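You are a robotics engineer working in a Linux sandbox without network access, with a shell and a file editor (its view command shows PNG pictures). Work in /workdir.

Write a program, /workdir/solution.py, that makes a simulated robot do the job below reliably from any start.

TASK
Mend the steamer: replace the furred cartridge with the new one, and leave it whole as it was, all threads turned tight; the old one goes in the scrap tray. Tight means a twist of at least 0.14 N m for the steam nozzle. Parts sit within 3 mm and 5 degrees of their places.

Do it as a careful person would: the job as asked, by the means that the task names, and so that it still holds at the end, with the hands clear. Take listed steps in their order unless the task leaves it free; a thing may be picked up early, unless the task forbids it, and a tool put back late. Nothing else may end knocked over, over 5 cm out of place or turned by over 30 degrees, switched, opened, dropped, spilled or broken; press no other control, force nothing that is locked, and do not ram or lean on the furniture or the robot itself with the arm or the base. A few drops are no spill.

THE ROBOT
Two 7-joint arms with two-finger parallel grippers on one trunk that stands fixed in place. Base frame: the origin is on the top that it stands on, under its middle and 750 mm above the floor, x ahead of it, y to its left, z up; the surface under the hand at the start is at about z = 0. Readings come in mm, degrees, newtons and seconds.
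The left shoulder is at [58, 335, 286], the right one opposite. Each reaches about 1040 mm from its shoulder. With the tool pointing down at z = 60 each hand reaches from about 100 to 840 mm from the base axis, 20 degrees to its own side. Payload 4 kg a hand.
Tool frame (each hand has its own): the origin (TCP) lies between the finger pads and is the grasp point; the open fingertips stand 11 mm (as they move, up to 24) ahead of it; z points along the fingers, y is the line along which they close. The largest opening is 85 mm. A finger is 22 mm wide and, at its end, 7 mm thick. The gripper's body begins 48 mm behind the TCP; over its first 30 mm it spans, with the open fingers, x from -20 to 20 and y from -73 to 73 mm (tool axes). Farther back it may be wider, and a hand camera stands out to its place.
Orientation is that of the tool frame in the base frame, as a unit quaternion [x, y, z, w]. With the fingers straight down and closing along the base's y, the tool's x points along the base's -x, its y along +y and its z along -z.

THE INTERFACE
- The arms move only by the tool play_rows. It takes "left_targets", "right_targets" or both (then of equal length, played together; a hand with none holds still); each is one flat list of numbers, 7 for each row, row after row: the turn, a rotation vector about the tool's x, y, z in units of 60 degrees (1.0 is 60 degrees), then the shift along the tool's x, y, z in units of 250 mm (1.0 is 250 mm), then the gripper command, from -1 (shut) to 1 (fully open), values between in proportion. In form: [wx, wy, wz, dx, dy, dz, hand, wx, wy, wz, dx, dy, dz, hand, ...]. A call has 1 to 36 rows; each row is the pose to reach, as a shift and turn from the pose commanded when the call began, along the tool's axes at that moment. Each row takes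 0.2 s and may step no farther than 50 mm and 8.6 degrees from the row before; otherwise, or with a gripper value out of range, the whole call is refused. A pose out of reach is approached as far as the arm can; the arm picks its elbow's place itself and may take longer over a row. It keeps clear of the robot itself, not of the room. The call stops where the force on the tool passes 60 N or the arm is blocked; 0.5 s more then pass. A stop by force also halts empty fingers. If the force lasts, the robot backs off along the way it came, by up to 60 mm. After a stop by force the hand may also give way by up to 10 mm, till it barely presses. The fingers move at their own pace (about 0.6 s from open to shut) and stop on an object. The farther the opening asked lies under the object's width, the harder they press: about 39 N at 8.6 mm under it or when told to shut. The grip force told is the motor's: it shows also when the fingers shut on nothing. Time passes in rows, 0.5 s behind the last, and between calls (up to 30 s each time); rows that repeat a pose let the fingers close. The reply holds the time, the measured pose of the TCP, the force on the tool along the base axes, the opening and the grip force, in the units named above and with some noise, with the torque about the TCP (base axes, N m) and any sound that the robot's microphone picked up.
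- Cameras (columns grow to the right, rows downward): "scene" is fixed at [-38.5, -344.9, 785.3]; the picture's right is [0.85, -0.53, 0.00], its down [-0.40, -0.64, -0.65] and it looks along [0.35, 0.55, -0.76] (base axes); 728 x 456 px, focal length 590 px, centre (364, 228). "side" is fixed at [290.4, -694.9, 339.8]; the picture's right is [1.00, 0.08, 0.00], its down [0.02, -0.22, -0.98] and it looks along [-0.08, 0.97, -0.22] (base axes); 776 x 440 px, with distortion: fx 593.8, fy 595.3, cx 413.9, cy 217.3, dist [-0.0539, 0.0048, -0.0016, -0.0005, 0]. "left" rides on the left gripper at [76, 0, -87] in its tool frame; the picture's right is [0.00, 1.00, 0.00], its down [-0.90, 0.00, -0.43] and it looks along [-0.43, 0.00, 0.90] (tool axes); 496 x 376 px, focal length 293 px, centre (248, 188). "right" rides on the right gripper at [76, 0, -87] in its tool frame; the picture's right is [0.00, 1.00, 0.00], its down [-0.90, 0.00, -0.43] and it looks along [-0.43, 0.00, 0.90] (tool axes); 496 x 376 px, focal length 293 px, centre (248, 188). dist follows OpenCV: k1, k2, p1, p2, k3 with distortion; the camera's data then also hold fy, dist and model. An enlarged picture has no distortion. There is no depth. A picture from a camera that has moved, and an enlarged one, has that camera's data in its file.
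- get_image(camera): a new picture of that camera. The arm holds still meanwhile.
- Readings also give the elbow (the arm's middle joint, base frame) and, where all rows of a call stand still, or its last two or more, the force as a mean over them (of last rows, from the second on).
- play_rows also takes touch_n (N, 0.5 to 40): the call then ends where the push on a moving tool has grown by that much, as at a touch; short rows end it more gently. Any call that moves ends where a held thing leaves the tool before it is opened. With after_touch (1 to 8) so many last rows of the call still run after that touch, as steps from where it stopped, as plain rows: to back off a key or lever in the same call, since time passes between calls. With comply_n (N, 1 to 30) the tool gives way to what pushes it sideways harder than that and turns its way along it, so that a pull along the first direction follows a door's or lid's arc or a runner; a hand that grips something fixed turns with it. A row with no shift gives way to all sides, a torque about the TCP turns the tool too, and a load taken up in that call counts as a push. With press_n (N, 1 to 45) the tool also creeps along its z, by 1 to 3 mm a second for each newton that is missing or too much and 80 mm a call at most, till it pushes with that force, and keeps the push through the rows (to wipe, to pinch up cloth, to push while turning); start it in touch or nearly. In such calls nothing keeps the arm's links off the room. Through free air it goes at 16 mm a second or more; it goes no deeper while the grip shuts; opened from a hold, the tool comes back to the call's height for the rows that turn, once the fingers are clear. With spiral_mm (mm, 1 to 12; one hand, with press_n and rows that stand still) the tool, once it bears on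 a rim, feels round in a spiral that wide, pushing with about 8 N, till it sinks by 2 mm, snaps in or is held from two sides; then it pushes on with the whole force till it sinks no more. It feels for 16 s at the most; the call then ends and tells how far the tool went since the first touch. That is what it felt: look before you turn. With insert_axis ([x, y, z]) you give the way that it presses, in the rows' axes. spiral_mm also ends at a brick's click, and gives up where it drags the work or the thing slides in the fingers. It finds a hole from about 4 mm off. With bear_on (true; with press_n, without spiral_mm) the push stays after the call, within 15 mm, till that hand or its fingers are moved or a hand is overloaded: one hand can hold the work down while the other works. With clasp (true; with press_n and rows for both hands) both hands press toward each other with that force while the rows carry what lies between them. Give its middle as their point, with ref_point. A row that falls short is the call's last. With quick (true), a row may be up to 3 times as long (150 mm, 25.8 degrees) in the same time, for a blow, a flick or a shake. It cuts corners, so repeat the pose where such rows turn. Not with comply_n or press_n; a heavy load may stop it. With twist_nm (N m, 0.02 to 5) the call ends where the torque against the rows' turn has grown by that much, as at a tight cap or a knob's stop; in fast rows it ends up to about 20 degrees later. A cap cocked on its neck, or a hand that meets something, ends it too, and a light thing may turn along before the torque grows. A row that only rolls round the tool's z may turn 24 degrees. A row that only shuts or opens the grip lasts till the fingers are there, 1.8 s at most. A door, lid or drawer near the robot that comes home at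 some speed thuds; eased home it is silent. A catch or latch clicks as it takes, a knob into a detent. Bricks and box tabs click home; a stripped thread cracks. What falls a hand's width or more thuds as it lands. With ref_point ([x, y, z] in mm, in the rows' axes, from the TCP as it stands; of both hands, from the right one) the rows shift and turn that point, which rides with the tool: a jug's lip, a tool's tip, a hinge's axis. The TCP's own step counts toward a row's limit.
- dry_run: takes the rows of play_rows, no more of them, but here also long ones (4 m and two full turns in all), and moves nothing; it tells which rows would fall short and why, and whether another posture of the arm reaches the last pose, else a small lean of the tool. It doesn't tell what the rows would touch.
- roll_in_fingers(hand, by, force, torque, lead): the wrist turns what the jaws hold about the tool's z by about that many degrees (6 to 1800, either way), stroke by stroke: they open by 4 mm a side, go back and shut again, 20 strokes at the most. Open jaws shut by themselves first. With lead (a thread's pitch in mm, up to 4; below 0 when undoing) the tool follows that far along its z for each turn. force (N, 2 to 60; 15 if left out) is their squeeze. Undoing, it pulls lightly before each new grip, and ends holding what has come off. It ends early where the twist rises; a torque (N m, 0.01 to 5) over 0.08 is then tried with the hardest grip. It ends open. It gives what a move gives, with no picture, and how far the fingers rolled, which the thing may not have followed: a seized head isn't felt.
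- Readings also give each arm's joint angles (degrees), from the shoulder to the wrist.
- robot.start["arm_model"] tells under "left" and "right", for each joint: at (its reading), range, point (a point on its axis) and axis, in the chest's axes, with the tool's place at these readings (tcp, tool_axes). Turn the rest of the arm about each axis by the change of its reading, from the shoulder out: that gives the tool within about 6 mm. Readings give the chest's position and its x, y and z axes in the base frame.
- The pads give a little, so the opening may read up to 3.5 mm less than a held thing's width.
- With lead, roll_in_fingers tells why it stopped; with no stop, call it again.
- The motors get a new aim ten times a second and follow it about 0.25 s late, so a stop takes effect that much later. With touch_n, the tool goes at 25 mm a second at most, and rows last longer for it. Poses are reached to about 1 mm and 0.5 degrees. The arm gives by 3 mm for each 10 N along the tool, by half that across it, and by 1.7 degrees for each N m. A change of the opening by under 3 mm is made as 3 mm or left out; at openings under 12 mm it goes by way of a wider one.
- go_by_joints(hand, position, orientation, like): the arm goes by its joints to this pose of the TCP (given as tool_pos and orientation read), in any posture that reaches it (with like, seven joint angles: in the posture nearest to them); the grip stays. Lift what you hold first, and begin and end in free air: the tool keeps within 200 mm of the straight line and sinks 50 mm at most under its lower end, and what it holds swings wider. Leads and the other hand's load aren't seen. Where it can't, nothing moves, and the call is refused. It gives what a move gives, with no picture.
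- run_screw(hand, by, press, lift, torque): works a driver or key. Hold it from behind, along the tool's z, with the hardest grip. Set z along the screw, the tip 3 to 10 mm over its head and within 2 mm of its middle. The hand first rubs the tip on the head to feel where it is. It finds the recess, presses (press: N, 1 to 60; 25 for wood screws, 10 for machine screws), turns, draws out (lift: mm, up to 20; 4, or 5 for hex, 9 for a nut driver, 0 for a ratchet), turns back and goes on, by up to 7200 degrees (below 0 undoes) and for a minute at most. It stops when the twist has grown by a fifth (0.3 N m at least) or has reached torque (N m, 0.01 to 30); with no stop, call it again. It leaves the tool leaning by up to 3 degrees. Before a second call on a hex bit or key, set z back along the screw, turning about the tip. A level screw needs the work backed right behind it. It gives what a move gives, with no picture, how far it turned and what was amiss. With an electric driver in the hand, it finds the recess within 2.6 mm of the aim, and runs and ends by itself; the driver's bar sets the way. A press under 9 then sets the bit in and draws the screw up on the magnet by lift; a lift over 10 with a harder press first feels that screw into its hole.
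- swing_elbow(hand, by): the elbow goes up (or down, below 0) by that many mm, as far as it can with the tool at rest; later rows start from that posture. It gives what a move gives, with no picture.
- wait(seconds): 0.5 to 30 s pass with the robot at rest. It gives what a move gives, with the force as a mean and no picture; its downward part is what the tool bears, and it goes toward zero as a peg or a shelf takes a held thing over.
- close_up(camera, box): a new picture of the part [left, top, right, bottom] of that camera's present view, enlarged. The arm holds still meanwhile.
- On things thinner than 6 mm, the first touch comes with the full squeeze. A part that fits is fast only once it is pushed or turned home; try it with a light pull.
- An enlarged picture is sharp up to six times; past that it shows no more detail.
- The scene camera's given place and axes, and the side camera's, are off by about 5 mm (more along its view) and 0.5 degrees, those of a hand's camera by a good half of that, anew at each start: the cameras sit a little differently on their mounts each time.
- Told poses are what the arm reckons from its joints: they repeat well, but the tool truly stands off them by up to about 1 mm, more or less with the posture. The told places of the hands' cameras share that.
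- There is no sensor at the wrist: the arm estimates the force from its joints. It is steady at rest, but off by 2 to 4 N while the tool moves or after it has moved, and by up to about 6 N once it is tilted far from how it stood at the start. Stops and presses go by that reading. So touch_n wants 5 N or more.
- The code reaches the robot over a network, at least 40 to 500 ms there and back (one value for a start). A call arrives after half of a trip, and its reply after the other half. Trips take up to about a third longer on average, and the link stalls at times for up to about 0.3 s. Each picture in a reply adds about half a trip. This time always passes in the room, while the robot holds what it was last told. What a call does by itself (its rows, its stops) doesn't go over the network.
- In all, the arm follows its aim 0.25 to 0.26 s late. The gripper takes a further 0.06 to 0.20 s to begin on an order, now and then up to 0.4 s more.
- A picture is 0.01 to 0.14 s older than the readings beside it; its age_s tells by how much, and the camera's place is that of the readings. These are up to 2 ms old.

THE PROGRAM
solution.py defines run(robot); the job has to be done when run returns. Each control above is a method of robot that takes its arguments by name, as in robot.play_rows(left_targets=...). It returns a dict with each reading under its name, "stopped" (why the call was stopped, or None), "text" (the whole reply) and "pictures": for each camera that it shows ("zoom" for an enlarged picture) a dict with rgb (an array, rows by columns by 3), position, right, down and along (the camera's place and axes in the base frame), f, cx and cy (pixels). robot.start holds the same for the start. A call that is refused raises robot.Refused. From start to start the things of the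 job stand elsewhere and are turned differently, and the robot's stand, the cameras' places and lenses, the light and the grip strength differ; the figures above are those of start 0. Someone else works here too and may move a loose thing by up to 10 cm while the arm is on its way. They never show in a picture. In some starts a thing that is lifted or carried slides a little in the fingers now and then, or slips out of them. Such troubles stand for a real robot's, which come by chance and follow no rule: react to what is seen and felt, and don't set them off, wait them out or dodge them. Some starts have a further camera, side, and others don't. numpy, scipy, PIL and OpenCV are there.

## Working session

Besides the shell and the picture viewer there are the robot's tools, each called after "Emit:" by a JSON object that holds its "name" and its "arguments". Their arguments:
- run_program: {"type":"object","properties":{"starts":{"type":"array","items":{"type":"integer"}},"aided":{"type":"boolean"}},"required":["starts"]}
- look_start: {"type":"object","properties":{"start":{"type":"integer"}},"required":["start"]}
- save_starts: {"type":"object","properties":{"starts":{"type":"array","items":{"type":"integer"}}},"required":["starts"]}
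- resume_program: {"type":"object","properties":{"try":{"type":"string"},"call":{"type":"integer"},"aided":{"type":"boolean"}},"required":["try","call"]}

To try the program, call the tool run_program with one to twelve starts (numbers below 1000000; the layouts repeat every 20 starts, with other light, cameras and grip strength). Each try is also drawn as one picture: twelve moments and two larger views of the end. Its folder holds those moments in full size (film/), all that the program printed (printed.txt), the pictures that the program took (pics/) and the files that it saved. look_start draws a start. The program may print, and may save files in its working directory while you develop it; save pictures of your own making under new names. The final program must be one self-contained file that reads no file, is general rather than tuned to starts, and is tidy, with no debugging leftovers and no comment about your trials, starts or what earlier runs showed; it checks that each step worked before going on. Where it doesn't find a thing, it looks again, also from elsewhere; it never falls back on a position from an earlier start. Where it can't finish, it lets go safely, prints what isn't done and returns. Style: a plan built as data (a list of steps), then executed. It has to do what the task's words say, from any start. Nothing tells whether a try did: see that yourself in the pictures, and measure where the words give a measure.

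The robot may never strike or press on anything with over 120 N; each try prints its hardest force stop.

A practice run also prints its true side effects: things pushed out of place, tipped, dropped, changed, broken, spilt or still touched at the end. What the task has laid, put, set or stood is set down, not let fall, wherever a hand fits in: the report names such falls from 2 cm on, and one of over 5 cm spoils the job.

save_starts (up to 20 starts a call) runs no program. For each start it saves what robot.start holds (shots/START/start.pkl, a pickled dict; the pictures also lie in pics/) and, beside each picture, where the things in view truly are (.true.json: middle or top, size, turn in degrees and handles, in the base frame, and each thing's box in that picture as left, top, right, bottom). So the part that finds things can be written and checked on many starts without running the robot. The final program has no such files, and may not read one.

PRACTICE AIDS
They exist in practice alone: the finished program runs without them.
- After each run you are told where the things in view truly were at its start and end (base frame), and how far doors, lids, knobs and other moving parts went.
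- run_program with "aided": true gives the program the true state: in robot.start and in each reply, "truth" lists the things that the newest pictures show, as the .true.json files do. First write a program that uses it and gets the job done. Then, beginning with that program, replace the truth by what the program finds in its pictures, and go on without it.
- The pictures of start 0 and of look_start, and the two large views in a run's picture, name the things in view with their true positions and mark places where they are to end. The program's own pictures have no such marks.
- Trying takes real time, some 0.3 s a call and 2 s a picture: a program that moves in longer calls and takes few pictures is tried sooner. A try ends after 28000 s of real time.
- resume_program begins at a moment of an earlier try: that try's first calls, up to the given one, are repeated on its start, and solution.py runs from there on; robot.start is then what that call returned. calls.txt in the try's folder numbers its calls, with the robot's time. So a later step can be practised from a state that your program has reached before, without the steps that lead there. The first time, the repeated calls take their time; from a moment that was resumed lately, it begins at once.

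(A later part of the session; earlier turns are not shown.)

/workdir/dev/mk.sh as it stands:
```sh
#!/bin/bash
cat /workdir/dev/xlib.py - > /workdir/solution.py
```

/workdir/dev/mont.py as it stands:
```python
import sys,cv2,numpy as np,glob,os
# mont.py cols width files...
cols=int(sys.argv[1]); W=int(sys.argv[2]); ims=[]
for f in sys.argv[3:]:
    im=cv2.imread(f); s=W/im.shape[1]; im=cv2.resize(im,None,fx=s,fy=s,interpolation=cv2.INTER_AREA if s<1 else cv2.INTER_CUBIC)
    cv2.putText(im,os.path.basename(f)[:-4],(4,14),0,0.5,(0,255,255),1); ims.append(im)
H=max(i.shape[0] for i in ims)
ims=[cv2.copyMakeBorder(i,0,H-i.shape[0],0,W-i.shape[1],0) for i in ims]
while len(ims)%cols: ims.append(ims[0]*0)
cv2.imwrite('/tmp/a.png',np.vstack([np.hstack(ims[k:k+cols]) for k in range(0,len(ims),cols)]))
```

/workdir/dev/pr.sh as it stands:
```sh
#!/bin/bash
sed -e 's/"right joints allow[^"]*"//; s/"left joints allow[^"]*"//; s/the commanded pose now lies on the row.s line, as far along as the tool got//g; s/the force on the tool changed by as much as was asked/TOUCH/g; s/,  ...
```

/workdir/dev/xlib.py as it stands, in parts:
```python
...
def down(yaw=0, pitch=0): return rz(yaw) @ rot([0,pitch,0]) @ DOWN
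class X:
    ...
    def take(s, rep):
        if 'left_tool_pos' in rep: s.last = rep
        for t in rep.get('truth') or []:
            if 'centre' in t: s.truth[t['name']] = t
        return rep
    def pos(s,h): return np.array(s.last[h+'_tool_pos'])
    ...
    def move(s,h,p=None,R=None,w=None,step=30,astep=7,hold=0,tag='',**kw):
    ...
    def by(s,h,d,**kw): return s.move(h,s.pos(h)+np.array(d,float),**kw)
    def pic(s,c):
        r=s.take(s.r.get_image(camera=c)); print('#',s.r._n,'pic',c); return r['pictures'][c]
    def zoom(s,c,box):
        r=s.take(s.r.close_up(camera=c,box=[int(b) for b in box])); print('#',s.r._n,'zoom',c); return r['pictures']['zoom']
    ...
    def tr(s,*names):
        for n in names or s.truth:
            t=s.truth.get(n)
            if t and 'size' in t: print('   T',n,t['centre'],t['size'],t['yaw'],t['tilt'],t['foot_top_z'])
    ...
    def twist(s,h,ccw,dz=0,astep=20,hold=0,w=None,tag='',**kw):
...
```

Emit:
{"name": "resume_program", "arguments": {"try": "008_start0", "call": 121, "aided": true}}

```text
start 0: the program ran to its end; ended at 271 s after 57 calls; force stops 0; side effects: steam nozzle is still touched; picture: runs/009_start0/film.png
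truly, at the start (base frame, mm): cap steamer middle [276.0, -85.0, 36.0], turned -104.0 degrees; new cartridge middle [242.0, 186.0, 43.0], turned -163.0 degrees; steam dome middle [276.0, -85.0, 105.0], turned -104.0 degrees; scrap tray top [364.0, 285.0, 4.0], turned -85.0 degrees; cap steamer leaflet middle [553.0, 40.0, 133.0], turned -94.0 degrees; scrap tray middle [364.0, 285.0, 15.0], turned -85.0 degrees; box lid middle [263.0, 508.0, 100.0], turned -88.0 degrees; baseball cap middle [294.0, 505.0, 74.0], its own corners [[165.0, 584.0, 38.0], [165.0, 441.0, 27.0], [373.0, 430.0, 60.0], [370.0, 566.0, 82.0]], 71% lying open; cartridge board middle [204.0, 167.0, 12.0], turned -118.0 degrees; storage box middle [263.0, 508.0, 50.0], turned -88.0 degrees
truly, at the end (base frame, mm): cap steamer middle [276.0, -85.0, 36.0], turned -104.0 degrees; new cartridge middle [276.0, -84.0, 62.0], turned -163.0 degrees; steam nozzle middle [276.0, -85.0, 86.0], turned -96.0 degrees; steam dome middle [305.0, -293.0, 53.0], turned -103.0 degrees; furred cartridge middle [364.0, 285.0, 39.0], turned -103.0 degrees; scrap tray top [364.0, 285.0, 4.0], turned -85.0 degrees; cartridge board middle [204.0, 167.0, 12.0], turned -118.0 degrees; box lid middle [263.0, 508.0, 100.0], turned -88.0 degrees; cap steamer leaflet middle [553.0, 40.0, 133.0], turned -94.0 degrees; scrap tray middle [364.0, 285.0, 15.0], turned -85.0 degrees; baseball cap middle [294.0, 505.0, 74.0], its own corners [[165.0, 584.0, 38.0], [165.0, 441.0, 27.0], [373.0, 430.0, 60.0], [370.0, 566.0, 82.0]], 71% lying open; storage box middle [263.0, 508.0, 50.0], turned -88.0 degrees; baseball cap middle [272.0, 514.0, 49.0], its own corners [[123.0, 580.0, 15.0], [133.0, 430.0, 13.0], [343.0, 438.0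, 15.0], [400.0, 607.0, 62.0]], 68% lying open; baseball cap middle [269.0, 514.0, 46.0], its own corners [[133.0, 586.0, 6.0], [139.0, 432.0, 6.0], [347.0, 453.0, 14.0], [348.0, 589.0, 16.0]], 70% lying open
.9, 1.9] T=[-0.14, -0.22, 0.08] w=72.0 g=0.1 q=[0.3, 51.3, -78.1, 124.0, 60.8, 61.4, -82.5] stop=None ["right joints allow a turn about the tool's z of: [230.0, -280.0]"]
#50 twist150 t=252.3 right p=[275.7, -84.4, 97.7] rv=[0.46 0.11 0.11] F=[-0.7, 1.2, -0.1] T=[-0.16, -0.17, -0.01] w=72.0 g=0.0 q=[0.7, 75.2, -100.8, 124.3, 71.9, 89.9, 53.6] stop=None ["right joints allow a turn about the tool's z of: [360.0, -130.0]"]
#51  t=254.1 right p=[276.0, -84.7, 98.0] rv=[0. 0. 0.] F=[-0.9, 1.2, -0.1] T=[-0.25, -0.09, -0.01] w=54.9 g=38.5 q=[1.0, 74.9, -100.5, 124.1, 71.7, 90.0, 53.5] stop=None ["right joints allow a turn about the tool's z of: [360.0, -130.0]"]
#52 twist-150 t=259.2 right p=[276.4, -84.6, 96.9] rv=[  -0.    -0.  -150.2] F=[-2.1, 1.5, 1.1] T=[-0.15, -0.4, 0.05] w=54.9 g=38.7 q=[-0.4, 53.3, -80.2, 124.2, 62.1, 63.3, -83.9] stop=None ["right joints allow a turn about the tool's z of: [230.0, -280.0]"]
# 53 pic side
   T steam nozzle [276.0, -85.0, 87.0] [55.0, 55.0, 51.0] 49.0 0 [62.0, 113.0]
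   T cap steamer [276.0, -85.0, 36.0] [190.0, 190.0, 72.0] -104.0 0 [0.0, 72.0]
#54  t=261.1 right p=[276.4, -84.6, 96.8] rv=[  -0.     -0.   -150.09] F=[-1.7, 1.6, 0.9] T=[-0.14, -0.39, 0.08] w=71.7 g=0.0 q=[-0.4, 53.3, -80.1, 124.2, 62.1, 63.3, -83.9] stop=None ["right joints allow a turn about the tool's z of: [230.0, -280.0]"]
#55 twist150 t=264.2 right p=[276.0, -84.1, 96.8] rv=[0.23 0.11 0.23] F=[-1.8, 0.2, 1.5] T=[-0.04, -0.35, -0.11] w=71.7 g=0.0 q=[1.2, 76.4, -101.6, 124.3, 72.3, 91.4, 53.0] stop=None ["right joints allow a turn about the tool's z of: [360.0, -130.0]"]
#56  t=266.0 right p=[276.3, -84.7, 96.4] rv=[0. 0. 0.] F=[-2.6, 0.1, 1.2] T=[-0.09, -0.33, -0.04] w=54.9 g=38.6 q=[1.3, 76.3, -101.4, 124.2, 72.3, 91.5, 52.9] stop=None ["right joints allow a turn about the tool's z of: [360.0, -130.0]"]
#57 twist-150 t=270.8 right p=[276.0, -84.6, 95.2] rv=[  -0.     -0.   -145.34] F=[-1.2, 0.9, 1.3] T=[-0.11, -0.23, -0.34] w=54.9 g=38.5 q=[-0.5, 55.4, -82.0, 124.3, 63.7, 65.5, -80.8] stop=stopped in row 19 (right hand): the torque grew by the amount asked; the commanded pose is now the measured one ["right joints allow a turn about the tool's z of: [240.0, -270.0]", 'stopped in row 19 (right hand): the torque grew by the amount asked; the commanded pose is now the measured one']
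# 58 pic side
   T steam nozzle [276.0, -85.0, 86.0] [55.0, 55.0, 51.0] -97.0 0 [60.0, 111.0]
   T cap steamer [276.0, -85.0, 36.0] [190.0, 190.0, 72.0] -104.0 0 [0.0, 72.0]
```

```bash
cd /workdir/dev; ./pr.sh 009 | sed 's/ q=\[[^]]*\]//' | grep -v "pic" | head -70
```

```text
#2  t=163.2 left p=[241.6, 186.0, 139.8] rv=[0.11 0.11 0.11] F=[1.5, 0.2, 1.2] T=[-0.14, 0.25, 0.22] w=60.5 g=0.1 stop=None []
#4  t=165.4 left p=[242.3, 186.7, 79.6] rv=[ 0.   -0.23  0.11] F=[3.7, 0.0, -1.2] T=[-0.05, 0.24, 0.29] w=60.5 g=0.1 stop=None []
#5  t=167.2 left p=[242.5, 186.3, 79.3] rv=[ 0.   -0.23 -0.23] F=[3.8, -2.5, -2.0] T=[0.26, 0.26, 0.22] w=33.9 g=38.2 stop=None []
#7  t=169.0 left p=[242.7, 186.5, 189.6] rv=[-0.11 -0.23 -0.23] F=[1.5, -1.9, -1.9] T=[0.16, 0.05, 0.24] w=33.9 g=38.7 stop=None []
   T new cartridge [242.0, 187.0, 153.0] [34.0, 34.0, 70.0] -163.0 0 [118.0, 188.0]
#9  t=172.1 left p=[275.7, -85.3, 189.6] rv=[ 0.11 -0.23 -0.23] F=[0.9, -0.5, -1.1] T=[-0.02, -0.1, 0.3] w=33.9 g=39.1 stop=None []
#10  t=173.1 left p=[276.0, -85.0, 149.8] rv=[0.23 0.23 0.34] F=[0.7, -1.9, -0.1] T=[0.19, -0.17, 0.34] w=33.9 g=38.4 stop=None []
   T new cartridge [276.0, -84.0, 114.0] [34.0, 34.0, 70.0] -163.0 0 [79.0, 149.0]
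#12  t=175.5 left p=[275.5, -84.9, 140.2] rv=[-0.46  0.11 -0.23] F=[1.3, -1.9, -0.2] T=[0.29, 0.0, 0.3] w=33.9 g=38.8 stop=None []
#13  t=177.6 left p=[276.4, -86.2, 135.3] rv=[-0.11  0.    0.34] F=[1.6, -1.1, 7.8] T=[0.24, 0.13, 0.29] w=33.9 g=38.6 stop=None []
#14  t=180.1 left p=[276.7, -85.8, 122.1] rv=[-0.11 -0.34 -0.23] F=[2.3, -2.5, 10.9] T=[0.11, 0.19, 0.43] w=33.9 g=38.7 stop=None []
#15  t=182.4 left p=[276.4, -85.3, 110.5] rv=[-0.11  0.11  0.  ] F=[3.9, -5.6, 11.3] T=[0.57, 0.22, 0.36] w=33.9 g=38.7 stop=None []
#16  t=184.1 left p=[275.8, -85.1, 105.3] rv=[ 0.   -0.11  0.11] F=[4.7, -3.9, 12.0] T=[0.38, 0.31, 0.38] w=33.9 g=38.3 stop=None []
#17  t=185.8 left p=[275.9, -85.2, 101.8] rv=[0.11 0.   0.  ] F=[2.5, -3.6, 12.8] T=[0.42, 0.15, 0.44] w=33.9 g=38.2 stop=None []
#18  t=187.3 left p=[276.0, -84.6, 98.4] rv=[0.23 0.   0.  ] F=[2.3, -4.1, 12.4] T=[0.48, 0.09, 0.39] w=33.9 g=38.6 stop=None []
#19  t=188.8 left p=[276.0, -84.6, 98.3] rv=[0.11 0.   0.  ] F=[2.5, -1.5, 17.4] T=[0.65, 0.14, 0.39] w=33.9 g=38.1 stop=None []
#20  t=190.5 left p=[275.8, -84.6, 98.2] rv=[ 0.11 -0.23  0.  ] F=[1.3, 1.7, 28.3] T=[0.72, 0.15, 0.44] w=33.9 g=38.5 stop=None []
   T new cartridge [276.0, -84.0, 62.0] [34.0, 34.0, 70.0] -163.0 0 [27.0, 97.0]
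#22  t=192.5 left p=[275.8, -84.5, 98.2] rv=[ 0.   -0.23  0.  ] F=[2.6, -3.2, -0.2] T=[0.48, 0.13, 0.4] w=60.8 g=0.0 stop=None []
#23  t=194.0 left p=[276.3, -82.8, 163.4] rv=[0.23 0.23 0.  ] F=[2.5, -1.2, 0.8] T=[0.16, 0.13, 0.2] w=60.8 g=0.1 stop=None []
   T new cartridge [276.0, -84.0, 62.0] [34.0, 34.0, 70.0] -163.0 0 [27.0, 97.0]
#25  t=198.2 left p=[300.2, 299.6, 299.1] rv=[-0.23  0.   -0.11] F=[2.3, -2.2, -1.6] T=[0.27, 0.1, 0.36] w=60.8 g=0.0 stop=None []
#26  t=201.6 right p=[276.4, -85.9, 200.1] rv=[0.   0.   0.11] F=[-1.1, 0.5, -0.5] T=[0.04, -0.2, -0.05] w=54.0 g=38.4 stop=None []
#27  t=202.9 right p=[275.0, -84.6, 134.8] rv=[0.   0.   0.11] F=[-0.7, 1.2, -0.3] T=[-0.22, -0.21, 0.03] w=54.0 g=38.8 stop=None []
   T steam nozzle [275.0, -85.0, 126.0] [55.0, 55.0, 51.0] 80.0 0 [100.0, 151.0]
#29  t=205.3 right p=[276.3, -85.3, 110.4] rv=[-0.11  0.11 -0.34] F=[-0.7, 1.1, -0.3] T=[-0.24, -0.16, 0.0] w=54.0 g=38.8 stop=None []
#30  t=207.6 right p=[276.6, -84.6, 103.0] rv=[-0.11  0.    0.11] F=[-1.1, 1.7, 0.5] T=[-0.57, -0.28, -0.21] w=54.0 g=38.4 stop=stopped in row 8 (right hand): TOUCH;  []
   T steam nozzle [276.0, -85.0, 93.0] [55.0, 55.0, 51.0] 80.0 0 [68.0, 119.0]
#32 twist-150 t=213.0 right p=[276.0, -85.0, 101.5] rv=[   0.16    0.16 -150.2 ] F=[-2.8, 1.9, -0.3] T=[0.04, -0.18, -0.11] w=54.0 g=38.1 stop=None []
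   T steam nozzle [276.0, -85.0, 92.0] [55.0, 55.0, 51.0] -70.0 0 [67.0, 118.0]
   T cap steamer [276.0, -85.0, 36.0] [190.0, 190.0, 72.0] -104.0 0 [0.0, 72.0]
#34  t=215.1 right p=[276.5, -84.1, 101.7] rv=[   0.16    0.16 -150.2 ] F=[-1.3, 1.2, 1.2] T=[-0.17, -0.26, 0.09] w=72.0 g=0.0 stop=None []
#35 twist150 t=217.8 right p=[276.8, -84.5, 101.7] rv=[0.11 0.11 0.34] F=[-0.6, 0.5, -0.4] T=[-0.14, -0.05, -0.06] w=72.0 g=0.1 stop=None []
#36  t=219.6 right p=[276.3, -84.8, 101.3] rv=[-0.11  0.11  0.11] F=[-0.5, 0.8, 0.4] T=[-0.2, -0.03, 0.0] w=54.9 g=38.6 stop=None []
#37 twist-150 t=224.7 right p=[275.9, -84.7, 100.2] rv=[   0.16   -0.   -150.09] F=[-3.1, -1.9, 2.9] T=[-0.01, -0.25, 0.05] w=54.9 g=38.7 stop=None []
   T steam nozzle [276.0, -85.0, 91.0] [55.0, 55.0, 51.0] 139.0 0 [65.0, 116.0]
   T cap steamer [276.0, -85.0, 36.0] [190.0, 190.0, 72.0] -104.0 0 [0.0, 72.0]
#39  t=226.1 right p=[276.8, -83.8, 100.2] rv=[   0.16    0.16 -150.09] F=[-0.8, -0.2, 1.3] T=[-0.01, -0.11, -0.03] w=72.0 g=0.0 stop=None []
#40 twist150 t=228.9 right p=[276.5, -84.6, 99.7] rv=[ 0.34 -0.11  0.  ] F=[-1.3, 0.8, 0.3] T=[-0.19, -0.15, -0.03] w=72.0 g=0.0 stop=None []
#41  t=230.7 right p=[276.7, -85.0, 100.1] rv=[ 0.11 -0.11  0.  ] F=[-0.4, 0.7, 1.2] T=[-0.1, -0.25, 0.18] w=54.9 g=38.5 stop=None []
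#42 twist-150 t=235.8 right p=[275.6, -85.1, 99.0] rv=[  -0.     -0.31 -150.09] F=[-3.5, -1.5, 1.1] T=[-0.24, -0.27, 0.09] w=54.9 g=38.5 stop=None []
   T steam nozzle [276.0, -85.0, 90.0] [55.0, 55.0, 51.0] -11.0 0 [64.0, 115.0]
   T cap steamer [276.0, -85.0, 36.0] [190.0, 190.0, 72.0] -104.0 0 [0.0, 72.0]
#44  t=237.2 right p=[276.1, -84.0, 98.8] rv=[  -0.     -0.31 -150.09] F=[-1.8, 0.6, -0.8] T=[-0.01, -0.22, 0.14] w=72.8 g=0.0 stop=None []
#45 twist150 t=240.1 right p=[276.6, -84.1, 98.8] rv=[0.34 0.11 0.23] F=[-1.2, 0.1, 0.3] T=[0.0, -0.23, 0.03] w=72.8 g=0.1 stop=None []
#46  t=241.9 right p=[276.6, -84.8, 98.5] rv=[0.11 0.11 0.  ] F=[-1.1, -0.4, 0.9] T=[0.1, -0.23, -0.06] w=54.0 g=38.0 stop=None []
#47 twist-150 t=247.8 right p=[275.6, -84.9, 97.3] rv=[  -0.     -0.31 -150.09] F=[-2.6, -1.5, 1.7] T=[0.07, -0.17, 0.04] w=54.0 g=38.1 stop=None []
   T steam nozzle [276.0, -85.0, 88.0] [55.0, 55.0, 51.0] -161.0 0 [63.0, 114.0]
   T cap steamer [276.0, -85.0, 36.0] [190.0, 190.0, 72.0] -104.0 0 [0.0, 72.0]
#49  t=249.2 right p=[276.1, -84.0, 97.2] rv=[  -0.     -0.31 -150.09] F=[-0.7, 0.9, 1.9] T=[-0.14, -0.22, 0.08] w=72.0 g=0.1 stop=None []
#50 twist150 t=252.3 right p=[275.7, -84.4, 97.7] rv=[0.46 0.11 0.11] F=[-0.7, 1.2, -0.1] T=[-0.16, -0.17, -0.01] w=72.0 g=0.0 stop=None []
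#51  t=254.1 right p=[276.0, -84.7, 98.0] rv=[0. 0. 0.] F=[-0.9, 1.2, -0.1] T=[-0.25, -0.09, -0.01] w=54.9 g=38.5 stop=None []
#52 twist-150 t=259.2 right p=[276.4, -84.6, 96.9] rv=[  -0.    -0.  -150.2] F=[-2.1, 1.5, 1.1] T=[-0.15, -0.4, 0.05] w=54.9 g=38.7 stop=None []
   T steam nozzle [276.0, -85.0, 87.0] [55.0, 55.0, 51.0] 49.0 0 [62.0, 113.0]
   T cap steamer [276.0, -85.0, 36.0] [190.0, 190.0, 72.0] -104.0 0 [0.0, 72.0]
#54  t=261.1 right p=[276.4, -84.6, 96.8] rv=[  -0.     -0.   -150.09] F=[-1.7, 1.6, 0.9] T=[-0.14, -0.39, 0.08] w=71.7 g=0.0 stop=None []
#55 twist150 t=264.2 right p=[276.0, -84.1, 96.8] rv=[0.23 0.11 0.23] F=[-1.8, 0.2, 1.5] T=[-0.04, -0.35, -0.11] w=71.7 g=0.0 stop=None []
#56  t=266.0 right p=[276.3, -84.7, 96.4] rv=[0. 0. 0.] F=[-2.6, 0.1, 1.2] T=[-0.09, -0.33, -0.04] w=54.9 g=38.6 stop=None []
#57 twist-150 t=270.8 right p=[276.0, -84.6, 95.2] rv=[  -0.     -0.   -145.34] F=[-1.2, 0.9, 1.3] T=[-0.11, -0.23, -0.34] w=54.9 g=38.5 stop=stopped in row 19 (right hand): the torque grew by the amount asked; t
   T steam nozzle [276.0, -85.0, 86.0] [55.0, 55.0, 51.0] -97.0 0 [60.0, 111.0]
   T cap steamer [276.0, -85.0, 36.0] [190.0, 190.0, 72.0] -104.0 0 [0.0, 72.0]
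```

```bash
cd /workdir/dev; ./mk.sh <<'EOF'
def run(robot):
    x=X(robot); h='right'
    for i in range(22):
        r=x.twist(h,-2,hold=3); x.pic('side'); print('      ',[x.truth[n]['yaw'] for n in ('steam nozzle','cap steamer')],x.truth['steam nozzle']['centre'])
EOF
tail -1 ../runs/009_start0/calls.txt
```

```text
178 271.0 s get_image
```

Emit:
{"name": "resume_program", "arguments": {"try": "009_start0", "call": 178, "aided": true}}

```text
start 0: the program ran to its end; ended at 312 s after 44 calls; force stops 0; side effects: steam nozzle is still touched; picture: runs/010_start0/film.png
truly, at the start (base frame, mm): cap steamer middle [276.0, -85.0, 36.0], turned -104.0 degrees; new cartridge middle [242.0, 186.0, 43.0], turned -163.0 degrees; steam dome middle [276.0, -85.0, 105.0], turned -104.0 degrees; scrap tray top [364.0, 285.0, 4.0], turned -85.0 degrees; cap steamer leaflet middle [553.0, 40.0, 133.0], turned -94.0 degrees; scrap tray middle [364.0, 285.0, 15.0], turned -85.0 degrees; box lid middle [263.0, 508.0, 100.0], turned -88.0 degrees; baseball cap middle [294.0, 505.0, 74.0], its own corners [[165.0, 584.0, 38.0], [165.0, 441.0, 27.0], [373.0, 430.0, 60.0], [370.0, 566.0, 82.0]], 71% lying open; cartridge board middle [204.0, 167.0, 12.0], turned -118.0 degrees; storage box middle [263.0, 508.0, 50.0], turned -88.0 degrees
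truly, at the end (base frame, mm): cap steamer middle [276.0, -85.0, 36.0], turned -131.0 degrees; new cartridge middle [276.0, -85.0, 62.0], turned 170.0 degrees; steam nozzle middle [276.0, -85.0, 86.0], turned -128.0 degrees; steam dome middle [305.0, -293.0, 53.0], turned -103.0 degrees; furred cartridge middle [364.0, 285.0, 39.0], turned -103.0 degrees; scrap tray top [364.0, 285.0, 4.0], turned -85.0 degrees; cartridge board middle [204.0, 167.0, 12.0], turned -118.0 degrees; box lid middle [263.0, 508.0, 100.0], turned -88.0 degrees; cap steamer leaflet middle [553.0, 40.0, 133.0], turned -94.0 degrees; scrap tray middle [364.0, 285.0, 15.0], turned -85.0 degrees; baseball cap middle [294.0, 505.0, 74.0], its own corners [[165.0, 584.0, 38.0], [165.0, 441.0, 27.0], [373.0, 430.0, 60.0], [370.0, 566.0, 82.0]], 71% lying open; storage box middle [263.0, 508.0, 50.0], turned -88.0 degrees; baseball cap middle [272.0, 514.0, 49.0], its own corners [[123.0, 580.0, 15.0], [133.0, 430.0, 13.0], [343.0, 438.0, 15.0], [400.0, 607.0, 62.0]], 68% lying open; baseball cap middle [269.0, 514.0, 46.0], its own corners [[133.0, 586.0, 6.0], [139.0, 432.0, 6.0], [347.0, 453.0, 14.0], [348.0, 589.0, 16.0]], 70% lying open
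truly, parts that move: lint roller roll turns from 0 (shut) to 360 (open) degrees: 0 at the start, 0 to 0 on the way, 0 at the end
rv=[  -0.     -0.35 -173.12] F=[-2.6, -0.7, -0.6] T=[-0.27, -0.24, 0.96] w=54.3 g=36.6 q=[0.6, 50.7, -76.9, 124.3, 60.5, 60.1, -105.1] stop=None ["right joints allow a turn about the tool's z of: [210.0, -300.0]"]
# 31 pic side
       [-114.0, -117.0] [276.0, -85.0, 86.0]
#32 twist-2 t=299.6 right p=[275.3, -84.8, 94.6] rv=[   0.35   -0.35 -174.96] F=[-1.7, -1.7, 0.1] T=[-0.21, -0.08, 0.99] w=54.3 g=37.8 q=[0.8, 50.2, -76.4, 124.4, 60.4, 59.6, -106.9] stop=None ["right joints allow a turn about the tool's z of: [200.0, -300.0]"]
# 33 pic side
       [-116.0, -119.0] [276.0, -85.0, 86.0]
#34 twist-2 t=301.4 right p=[275.8, -84.2, 94.4] rv=[  -0.     -0.35 -177.02] F=[-1.9, 3.4, -0.4] T=[-0.16, -0.08, 1.03] w=54.3 g=37.4 q=[0.9, 50.0, -75.9, 124.1, 59.9, 59.2, -108.3] stop=None ["right joints allow a turn about the tool's z of: [200.0, -310.0]"]
# 35 pic side
       [-118.0, -121.0] [276.0, -84.0, 86.0]
#36 twist-2 t=303.2 right p=[276.6, -84.9, 94.5] rv=[  -0.     -0.54 -179.43] F=[2.4, -0.6, -0.6] T=[-0.24, 0.16, 0.72] w=54.3 g=37.7 q=[0.7, 50.1, -76.1, 124.1, 60.0, 59.4, -110.7] stop=None ["right joints allow a turn about the tool's z of: [200.0, -310.0]"]
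# 37 pic side
       [-120.0, -123.0] [277.0, -85.0, 86.0]
#38 twist-2 t=305.1 right p=[276.5, -85.4, 94.5] rv=[  0.     0.53 178.28] F=[1.1, -1.7, 0.5] T=[-0.18, -0.03, 0.7] w=54.3 g=37.3 q=[0.8, 49.6, -75.6, 124.2, 59.7, 58.8, -112.6] stop=None ["right joints allow a turn about the tool's z of: [200.0, -310.0]"]
# 39 pic side
       [-122.0, -125.0] [277.0, -85.0, 86.0]
#40 twist-2 t=306.9 right p=[276.1, -85.3, 94.5] rv=[  0.     0.53 176.68] F=[-1.6, -0.9, 1.3] T=[-0.13, 0.01, 0.97] w=54.3 g=37.6 q=[1.0, 49.2, -75.1, 124.2, 59.4, 58.5, -113.9] stop=None ["right joints allow a turn about the tool's z of: [200.0, -310.0]"]
# 41 pic side
       [-124.0, -127.0] [276.0, -85.0, 86.0]
#42 twist-2 t=308.7 right p=[276.1, -85.1, 94.5] rv=[  0.     0.35 175.07] F=[-0.7, -2.3, 0.5] T=[-0.23, 0.08, 1.1] w=54.3 g=37.9 q=[1.1, 48.9, -74.7, 124.2, 59.1, 58.0, -115.3] stop=None ["right joints allow a turn about the tool's z of: [190.0, -310.0]"]
# 43 pic side
       [-125.0, -128.0] [276.0, -85.0, 86.0]
#44 twist-2 t=311.2 right p=[276.2, -85.3, 94.5] rv=[  0.     0.35 172.55] F=[1.4, 1.8, -0.1] T=[-0.71, 0.06, 0.94] w=54.3 g=38.0 q=[1.1, 48.3, -74.2, 124.3, 58.8, 57.3, -117.4] stop=None ["right joints allow a turn about the tool's z of: [190.0, -320.0]"]
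# 45 pic side
       [-127.0, -131.0] [276.0, -85.0, 86.0]
```

```bash
cd /workdir/dev; ./pr.sh 010 | sed 's/ q=\[[^]]*\]//; s/.*rv=/rv=/' | grep -v "pic" | paste - - | head -70
```

```text
rv=[  -0.     -0.   -146.28] F=[-0.4, 0.6, 1.4] T=[-0.06, -0.24, 0.13] w=54.9 g=38.5 stop=None []	       [-98.0, -104.0] [276.0, -85.0, 86.0]
rv=[  -0.     -0.   -148.53] F=[-0.3, 0.7, 1.5] T=[-0.15, -0.14, 0.19] w=54.9 g=38.4 stop=None []	       [-100.0, -104.0] [276.0, -85.0, 86.0]
rv=[  -0.    -0.  -149.4] F=[0.3, -0.4, 1.3] T=[0.02, -0.16, 0.81] w=54.9 g=39.1 stop=None []	       [-101.0, -104.0] [276.0, -85.0, 86.0]
rv=[  -0.     -0.   -151.29] F=[-0.7, -0.6, 0.9] T=[0.1, -0.23, 0.78] w=54.9 g=37.4 stop=None []	       [-101.0, -104.0] [276.0, -85.0, 86.0]
rv=[  -0.     -0.   -153.65] F=[-0.6, 0.3, 1.1] T=[0.06, -0.3, 0.61] w=54.3 g=37.3 stop=None []	       [-101.0, -104.0] [276.0, -85.0, 86.0]
rv=[  -0.    -0.  -155.4] F=[-0.8, 0.2, 0.3] T=[0.06, -0.21, 0.81] w=54.3 g=36.8 stop=None []	       [-101.0, -104.0] [276.0, -85.0, 86.0]
rv=[   0.16   -0.   -156.82] F=[-1.1, 0.4, 1.2] T=[-0.06, -0.29, 1.24] w=54.3 g=36.3 stop=None []	       [-101.0, -104.0] [276.0, -85.0, 86.0]
rv=[   0.16   -0.   -159.02] F=[0.4, -0.6, 2.6] T=[-0.11, -0.2, 1.07] w=54.3 g=36.8 stop=None []	       [-102.0, -105.0] [276.0, -85.0, 86.0]
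rv=[   0.16    0.16 -161.47] F=[-1.6, 2.8, -0.1] T=[-0.41, -0.42, 1.16] w=54.3 g=37.0 stop=None []	       [-104.0, -107.0] [276.0, -85.0, 86.0]
rv=[  -0.     -0.   -163.45] F=[-1.8, -0.4, 0.0] T=[0.3, -0.36, 1.2] w=54.3 g=36.3 stop=None []	       [-105.0, -109.0] [276.0, -85.0, 86.0]
rv=[  -0.     -0.   -165.52] F=[1.6, -1.7, 2.8] T=[-0.13, -0.01, 0.6] w=54.3 g=36.9 stop=None []	       [-107.0, -110.0] [276.0, -85.0, 86.0]
rv=[  -0.     -0.   -167.94] F=[-0.7, -1.7, 1.1] T=[-0.49, -0.27, 0.75] w=54.3 g=35.9 stop=None []	       [-110.0, -113.0] [277.0, -85.0, 86.0]
rv=[   0.17   -0.34 -169.79] F=[0.5, -2.0, 0.1] T=[-0.46, -0.41, 0.83] w=54.3 g=37.2 stop=None []	       [-111.0, -114.0] [277.0, -86.0, 86.0]
rv=[   0.17   -0.52 -171.17] F=[0.7, -5.3, 4.4] T=[-0.01, -0.08, 0.73] w=54.3 g=37.4 stop=None []	       [-112.0, -115.0] [276.0, -86.0, 86.0]
rv=[  -0.     -0.35 -173.12] F=[-2.6, -0.7, -0.6] T=[-0.27, -0.24, 0.96] w=54.3 g=36.6 stop=None []	       [-114.0, -117.0] [276.0, -85.0, 86.0]
rv=[   0.35   -0.35 -174.96] F=[-1.7, -1.7, 0.1] T=[-0.21, -0.08, 0.99] w=54.3 g=37.8 stop=None []	       [-116.0, -119.0] [276.0, -85.0, 86.0]
rv=[  -0.     -0.35 -177.02] F=[-1.9, 3.4, -0.4] T=[-0.16, -0.08, 1.03] w=54.3 g=37.4 stop=None []	       [-118.0, -121.0] [276.0, -84.0, 86.0]
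rv=[  -0.     -0.54 -179.43] F=[2.4, -0.6, -0.6] T=[-0.24, 0.16, 0.72] w=54.3 g=37.7 stop=None []	       [-120.0, -123.0] [277.0, -85.0, 86.0]
rv=[  0.     0.53 178.28] F=[1.1, -1.7, 0.5] T=[-0.18, -0.03, 0.7] w=54.3 g=37.3 stop=None []	       [-122.0, -125.0] [277.0, -85.0, 86.0]
rv=[  0.     0.53 176.68] F=[-1.6, -0.9, 1.3] T=[-0.13, 0.01, 0.97] w=54.3 g=37.6 stop=None []	       [-124.0, -127.0] [276.0, -85.0, 86.0]
rv=[  0.     0.35 175.07] F=[-0.7, -2.3, 0.5] T=[-0.23, 0.08, 1.1] w=54.3 g=37.9 stop=None []	       [-125.0, -128.0] [276.0, -85.0, 86.0]
rv=[  0.     0.35 172.55] F=[1.4, 1.8, -0.1] T=[-0.71, 0.06, 0.94] w=54.3 g=38.0 stop=None []	       [-127.0, -131.0] [276.0, -85.0, 86.0]
```

Emit:
{"name": "save_starts", "arguments": {"starts": [20,21,22,23,24,25,26,27,28,29,30,31,32,33,34,35,36,37,38,39]}}

```text
shots/20: start.pkl, pics/000_scene.true.json, pics/000_right.true.json, pics/000_left.true.json, pics/000_side.true.json
shots/21: start.pkl, pics/000_scene.true.json, pics/000_right.true.json, pics/000_left.true.json, pics/000_side.true.json
shots/22: start.pkl, pics/000_scene.true.json, pics/000_right.true.json, pics/000_left.true.json, pics/000_side.true.json
shots/23: start.pkl, pics/000_scene.true.json, pics/000_right.true.json, pics/000_left.true.json, pics/000_side.true.json
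shots/24: start.pkl, pics/000_scene.true.json, pics/000_right.true.json, pics/000_left.true.json, pics/000_side.true.json
shots/25: start.pkl, pics/000_scene.true.json, pics/000_right.true.json, pics/000_left.true.json, pics/000_side.true.json
shots/26: start.pkl, pics/000_scene.true.json, pics/000_right.true.json, pics/000_left.true.json, pics/000_side.true.json
shots/27: start.pkl, pics/000_scene.true.json, pics/000_right.true.json, pics/000_left.true.json, pics/000_side.true.json
shots/28: start.pkl, pics/000_scene.true.json, pics/000_right.true.json, pics/000_left.true.json, pics/000_side.true.json
shots/29: start.pkl, pics/000_scene.true.json, pics/000_right.true.json, pics/000_left.true.json, pics/000_side.true.json
shots/30: start.pkl, pics/000_scene.true.json, pics/000_right.true.json, pics/000_left.true.json, pics/000_side.true.json
shots/31: start.pkl, pics/000_scene.true.json, pics/000_right.true.json, pics/000_left.true.json, pics/000_side.true.json
shots/32: start.pkl, pics/000_scene.true.json, pics/000_right.true.json, pics/000_left.true.json, pics/000_side.true.json
shots/33: start.pkl, pics/000_scene.true.json, pics/000_right.true.json, pics/000_left.true.json, pics/000_side.true.json
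shots/34: start.pkl, pics/000_scene.true.json, pics/000_right.true.json, pics/000_left.true.json, pics/000_side.true.json
shots/35: start.pkl, pics/000_scene.true.json, pics/000_right.true.json, pics/000_left.true.json, pics/000_side.true.json
shots/36: start.pkl, pics/000_scene.true.json, pics/000_right.true.json, pics/000_left.true.json, pics/000_side.true.json
shots/37: start.pkl, pics/000_scene.true.json, pics/000_right.true.json, pics/000_left.true.json, pics/000_side.true.json
shots/38: start.pkl, pics/000_scene.true.json, pics/000_right.true.json, pics/000_left.true.json, pics/000_side.true.json
shots/39: start.pkl, pics/000_scene.true.json, pics/000_right.true.json, pics/000_left.true.json, pics/000_side.true.json
```

```bash
cd /workdir; python3 -c "
import pickle,json,glob
for j in range(20):
  for i in (j,j+20):
    d=pickle.load(open(f'shots/{i}/start.pkl','rb'))
    th={}
    for f in glob.glob(f'shots/{i}/pics/*.true.json'):
        for t in json.load(open(f))['things']:
            if 'centre' in t: th[t['name']]=t
    t=th.get('new cartridge',{})
    print(i,len(d['pictures']),d['pictures']['scene']['position'].round(),th['cap steamer']['centre'][:2],t.get('centre'),t.get('yaw'),t.get('tilt'),d['right_tool_pos'],round(d['pictures']['right']['f']),d['pictures']['right']['rgb'].shape[:2],'dist' in d['pictures']['right'],'dist' in d['pictures']['scene'])
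"
```

```text
0 4 [ -38. -345.  785.] [276.0, -85.0] [242.0, 186.0, 43.0] -163.0 0 [353.7, -128.4, 368.0] 293 (376, 496) False False
20 4 [-411. -669.  864.] [276.0, -85.0] [242.0, 186.0, 43.0] -163.0 0 [497.7, -219.1, 303.6] 293 (376, 496) False False
1 4 [-181. -754.  924.] [196.0, -19.0] [116.0, 237.0, 17.0] -85.0 90 [373.6, -45.8, 299.6] 293 (376, 496) False False
21 4 [-155. -222.  913.] [196.0, -19.0] [116.0, 237.0, 17.0] -85.0 90 [452.5, -80.1, 276.9] 293 (376, 496) False False
2 4 [-108. -405.  710.] [261.0, -8.0] [243.0, 222.0, 43.0] -104.0 0 [362.2, -101.3, 359.3] 293 (376, 496) False False
22 4 [298. 650. 838.] [261.0, -8.0] [243.0, 222.0, 43.0] -104.0 0 [375.3, -31.9, 287.0] 293 (376, 496) False False
3 4 [-281. -361.  570.] [257.0, -61.0] [294.0, 150.0, 17.0] 85.0 90 [363.5, -96.7, 346.0] 293 (376, 496) False False
23 4 [-150. -250.  785.] [257.0, -61.0] [294.0, 150.0, 17.0] 85.0 90 [445.2, -114.9, 321.6] 293 (376, 496) False False
4 4 [-244. -396.  610.] [313.0, -14.0] [256.0, 244.0, 43.0] 20.0 0 [455.9, -57.8, 276.0] 293 (376, 496) False False
24 4 [-566. -943. 1048.] [313.0, -14.0] [256.0, 244.0, 43.0] 20.0 0 [368.3, -73.6, 345.1] 293 (376, 496) False False
5 4 [-171. -350.  713.] [275.0, -15.0] [226.0, 261.0, 43.0] -95.0 0 [454.1, -69.2, 369.9] 293 (376, 496) False False
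25 4 [ -711. -1284.  1420.] [275.0, -15.0] [226.0, 261.0, 43.0] -95.0 0 [374.3, -38.1, 295.7] 293 (376, 496) False False
6 4 [-403. -592.  942.] [226.0, 10.0] [252.0, 169.0, 17.0] -124.0 90 [376.0, -6.6, 318.1] 293 (376, 496) False False
26 4 [-177. -304.  820.] [226.0, 10.0] [252.0, 169.0, 17.0] -124.0 90 [375.4, -14.0, 340.2] 293 (376, 496) False False
7 4 [-104. -273.  860.] [295.0, -56.0] [192.0, 238.0, 43.0] 153.0 0 [436.2, -145.6, 342.5] 293 (376, 496) False False
27 4 [ 58. 721. 677.] [295.0, -56.0] [192.0, 238.0, 43.0] 153.0 0 [445.7, -114.2, 261.0] 293 (376, 496) False False
8 4 [ 431. -555.  639.] [248.0, -69.0] [299.0, 211.0, 33.0] -58.0 54 [445.3, -116.6, 325.0] 293 (376, 496) False False
28 4 [-180. -444.  617.] [248.0, -69.0] [299.0, 211.0, 33.0] -58.0 54 [353.3, -127.2, 369.7] 293 (376, 496) False False
9 4 [-143. -417.  624.] [230.0, 21.0] [184.0, 339.0, 43.0] 114.0 0 [373.6, 44.7, 298.6] 293 (376, 496) False False
29 4 [-1047.  1375.  1252.] [230.0, 21.0] [184.0, 339.0, 43.0] 114.0 0 [376.3, 8.7, 295.1] 293 (376, 496) False False
10 4 [-264. -369. 1141.] [330.0, 21.0] [121.0, 244.0, 17.0] 82.0 90 [375.3, -27.6, 346.2] 293 (376, 496) False False
30 4 [-107. -474.  655.] [330.0, 21.0] [121.0, 244.0, 17.0] 82.0 90 [367.8, -76.0, 331.5] 293 (376, 496) False False
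11 4 [-222. -315.  711.] [268.0, -17.0] [247.0, 246.0, 43.0] -82.0 0 [372.3, -51.3, 334.6] 293 (376, 496) False False
31 4 [ -76. 1066.  769.] [268.0, -17.0] [247.0, 246.0, 43.0] -82.0 0 [372.6, -53.5, 309.8] 293 (376, 496) False False
12 4 [-302. -488.  587.] [317.0, -69.0] [188.0, 111.0, 17.0] 29.0 90 [421.5, -183.9, 345.1] 293 (376, 496) False False
32 4 [-112. -418.  788.] [317.0, -69.0] [188.0, 111.0, 17.0] 29.0 90 [435.3, -147.3, 353.5] 293 (376, 496) False False
13 4 [  -1. -326.  833.] [216.0, -55.0] [201.0, 205.0, 43.0] 21.0 0 [453.0, -75.7, 280.9] 293 (376, 496) False False
33 4 [ -88. -267.  841.] [216.0, -55.0] [201.0, 205.0, 43.0] 21.0 0 [434.5, -152.1, 296.5] 293 (376, 496) False False
14 4 [-185. -439.  646.] [234.0, -9.0] [188.0, 118.0, 17.0] -33.0 90 [457.2, -54.9, 270.6] 293 (376, 496) False False
34 4 [ -23. -315.  853.] [234.0, -9.0] [188.0, 118.0, 17.0] -33.0 90 [442.0, -124.7, 335.2] 293 (376, 496) False False
15 4 [-123. -368.  800.] [250.0, -19.0] [169.0, 238.0, 35.0] -91.0 0 [456.2, -58.8, 282.9] 293 (376, 496) False False
35 4 [-130. -370.  798.] [250.0, -19.0] [169.0, 238.0, 35.0] -91.0 0 [455.2, -64.1, 276.4] 293 (376, 496) False False
16 4 [ -83. -346.  752.] [291.0, -40.0] [237.0, 292.0, 17.0] 169.0 90 [441.1, -130.6, 283.6] 293 (376, 496) False False
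36 4 [-197. -298.  697.] [291.0, -40.0] [237.0, 292.0, 17.0] 169.0 90 [447.9, -103.2, 265.9] 293 (376, 496) False False
17 4 [ 576. -394.  732.] [281.0, -43.0] [264.0, 249.0, 43.0] -88.0 0 [361.6, -102.3, 352.0] 293 (376, 496) False False
37 4 [  18. -365.  840.] [281.0, -43.0] [264.0, 249.0, 43.0] -88.0 0 [444.5, -116.2, 304.6] 293 (376, 496) False False
18 4 [-127. -246.  860.] [245.0, -17.0] [254.0, 120.0, 17.0] 38.0 90 [451.6, -85.2, 307.0] 293 (376, 496) False False
38 4 [-270. -403.  626.] [245.0, -17.0] [254.0, 120.0, 17.0] 38.0 90 [367.1, -84.0, 365.1] 293 (376, 496) False False
19 4 [ -96. -368.  826.] [233.0, -83.0] [227.0, 298.0, 17.0] -3.0 90 [500.3, -211.8, 266.0] 293 (376, 496) False False
39 4 [541. 562. 756.] [233.0, -83.0] [227.0, 298.0, 17.0] -3.0 90 [435.3, -149.6, 269.5] 293 (376, 496) False False
```

```bash
cd /workdir
cd dev; ./mk.sh <<'EOF'
import pickle
def run(robot):
    x=X(robot); h='right'; D=[]
    def snap(tag,p=None,half=60,hand='right'):
        im=x.pic(hand); D.append((tag,im,dict(x.truth),x.pos(hand),x.R(hand),x.last[hand+'_grip_width']))
        if p is not None:
            v=np.array(p)-im['position']; z=v@im['along']; r=half*im['f']/z
            u=im['cx']+im['f']*(v@im['right'])/z; w=im['cy']+im['f']*(v@im['down'])/z
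            zz=x.zoom(hand,[max(0,u-r),max(0,w-r),min(496,u+r),min(376,w+r)]); D.append((tag+'_z',zz,dict(x.truth),x.pos(hand),x.R(hand),x.last[hand+'_grip_width']))
    def T(n): return np.array(x.truth[n]['centre'])
    def held(n): print('HELD',n,(T(n)-x.pos(h)).round(1),x.truth[n]['tilt'],x.last[h+'_grip_width'])
    def pull(tag,n,dz):
        F=[];p=x.pos(h)
        f0=x.last[h+'_contact_force'][2]
        for i in range(n):
            rows=[0,0,0,0,0,-dz/250,-1]*3
            x.take(robot.play_rows(right_targets=rows)); F.append((round(x.pos(h)[2]-p[2],1),round(f0-x.last[h+'_contact_force'][2],1))+(('pop',) if 'heard' in x.last['text'] else ()))
        print('PULL',tag,[tuple(float(a) if not isinstance(a,str) else a for a in f) for f in F])
    try:
        x.move('left',[330,640,380],down(0),step=45)
        x.move(h,[340,20,440],down(0,25),step=45); snap('over1')
        x.move(h,[340,200,340],down(0,25),step=45); snap('over2',T('new cartridge'),70)
        c=T('cap steamer')
        x.move(h,[c[0],c[1],230],down(-180+1e-3),w=60,step=45); snap('knob_b',[c[0],c[1],148],40)
        x.twist(h,180); c=T('cap steamer'); snap('knob_a',[c[0],c[1],148],40); c=T('cap steamer')
        x.move(h,[c[0],c[1],162],down(0),step=20); x.move(h,w=0); snap('dome_held'); held('steam dome')
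        pull('dome',8,1.0)
        x.move(h,[c[0],c[1],240],down(0)); snap('dome_held'); held('steam dome')
        P=[330,c[1]-205]
        x.move(h,P+[240],down(0)); x.move(h,P+[125],down(0)); snap('dome_held'); held('steam dome')
        x.by(h,[0,0,-25],step=2,touch_n=8); x.move(h,w=60); x.by(h,[0,0,80]); snap('dome_parked',P+[96],40)
        x.move(h,[c[0],c[1],180],down(0),w=75); snap('noz',[c[0],c[1],100],50); c=T('cap steamer')
        x.move(h,[c[0],c[1],92],down(0),step=20); x.move(h,w=0)
        pull('base',10,2.0); snap('base_lift'); x.tr('cap steamer')
        x.move(h,[c[0],c[1],95],step=3);x.move(h,[c[0],c[1],92],step=1); x.move(h,w=72); snap('noz'); c=T('cap steamer'); x.move(h,[c[0],c[1],92],down(0))
        for i in range(6):
            x.twist(h,-170,w=72); x.move(h,w=0)
            if i==0:
                tq=[x.last[h+'_wrist_torque'][2]]
                for k in range(6): x.twist(h,2,hold=2); tq.append(x.last[h+'_wrist_torque'][2])
                print('TORQUE',tq)
                x.twist(h,158,dz=1.4)
            else: x.twist(h,170,dz=1.42)
            if i<5: x.move(h,w=72)
        x.by(h,[0,0,60],step=10); snap('noz_held',x.pos(h),45); held('steam nozzle'); x.tr('cap steamer')
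        Q=[c[0]+ (140 if c[0]<270 else 60), c[1]+(20 if c[0]<270 else 140)]
        x.move(h,Q+[160],down(0)); x.move(h,Q+[45],down(0)); snap('noz_held',x.pos(h),45); held('steam nozzle')
        x.by(h,[0,0,-25],step=2,touch_n=8); x.move(h,w=72); x.by(h,[0,0,80]); snap('noz_parked',Q+[40],50); x.by(h,[0,0,50])
        x.move(h,[c[0],c[1],170],down(0),w=56); snap('old',[c[0],c[1],85],45); c=T('cap steamer')
        x.move(h,[c[0],c[1],97],down(0),step=20); x.move(h,w=0)
        pull('old',10,2.0); x.move(h,[c[0],c[1],165],step=8); snap('old_held'); held('furred cartridge'); x.tr('cap steamer')
        t=T('scrap tray'); x.move(h,[t[0],t[1],165],down(0)); snap('old_held'); held('furred cartridge'); t=T('scrap tray')
        x.move(h,[t[0],t[1],90],down(0)); x.by(h,[0,0,-25],step=2,touch_n=8); x.move(h,w=56); x.by(h,[0,0,90]); snap('old_in')
        x.move(h,[c[0],c[1],170],down(0),w=56); snap('neck',[c[0],c[1],72],45); snap('base',[c[0],c[1],60],110)
        n=T('new cartridge')
        for yaw in (-180+1e-3,-90):
            x.move(h,[n[0],n[1],170],down(yaw)); snap('new',T('new cartridge'),60); n=T('new cartridge')
    finally:
        pickle.dump(D,open('data.pkl','wb'))
EOF
python3 - <<'EOF'
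from scipy.spatial.transform import Rotation as Rot
import numpy as np
R=Rot.from_rotvec(np.radians([0,25,0])).as_matrix()@np.diag([-1,1,-1.]); print(R@[-0.43,0,0.9])
EOF
```

```text
[ 0.00935591  0.         -0.99740286]
```

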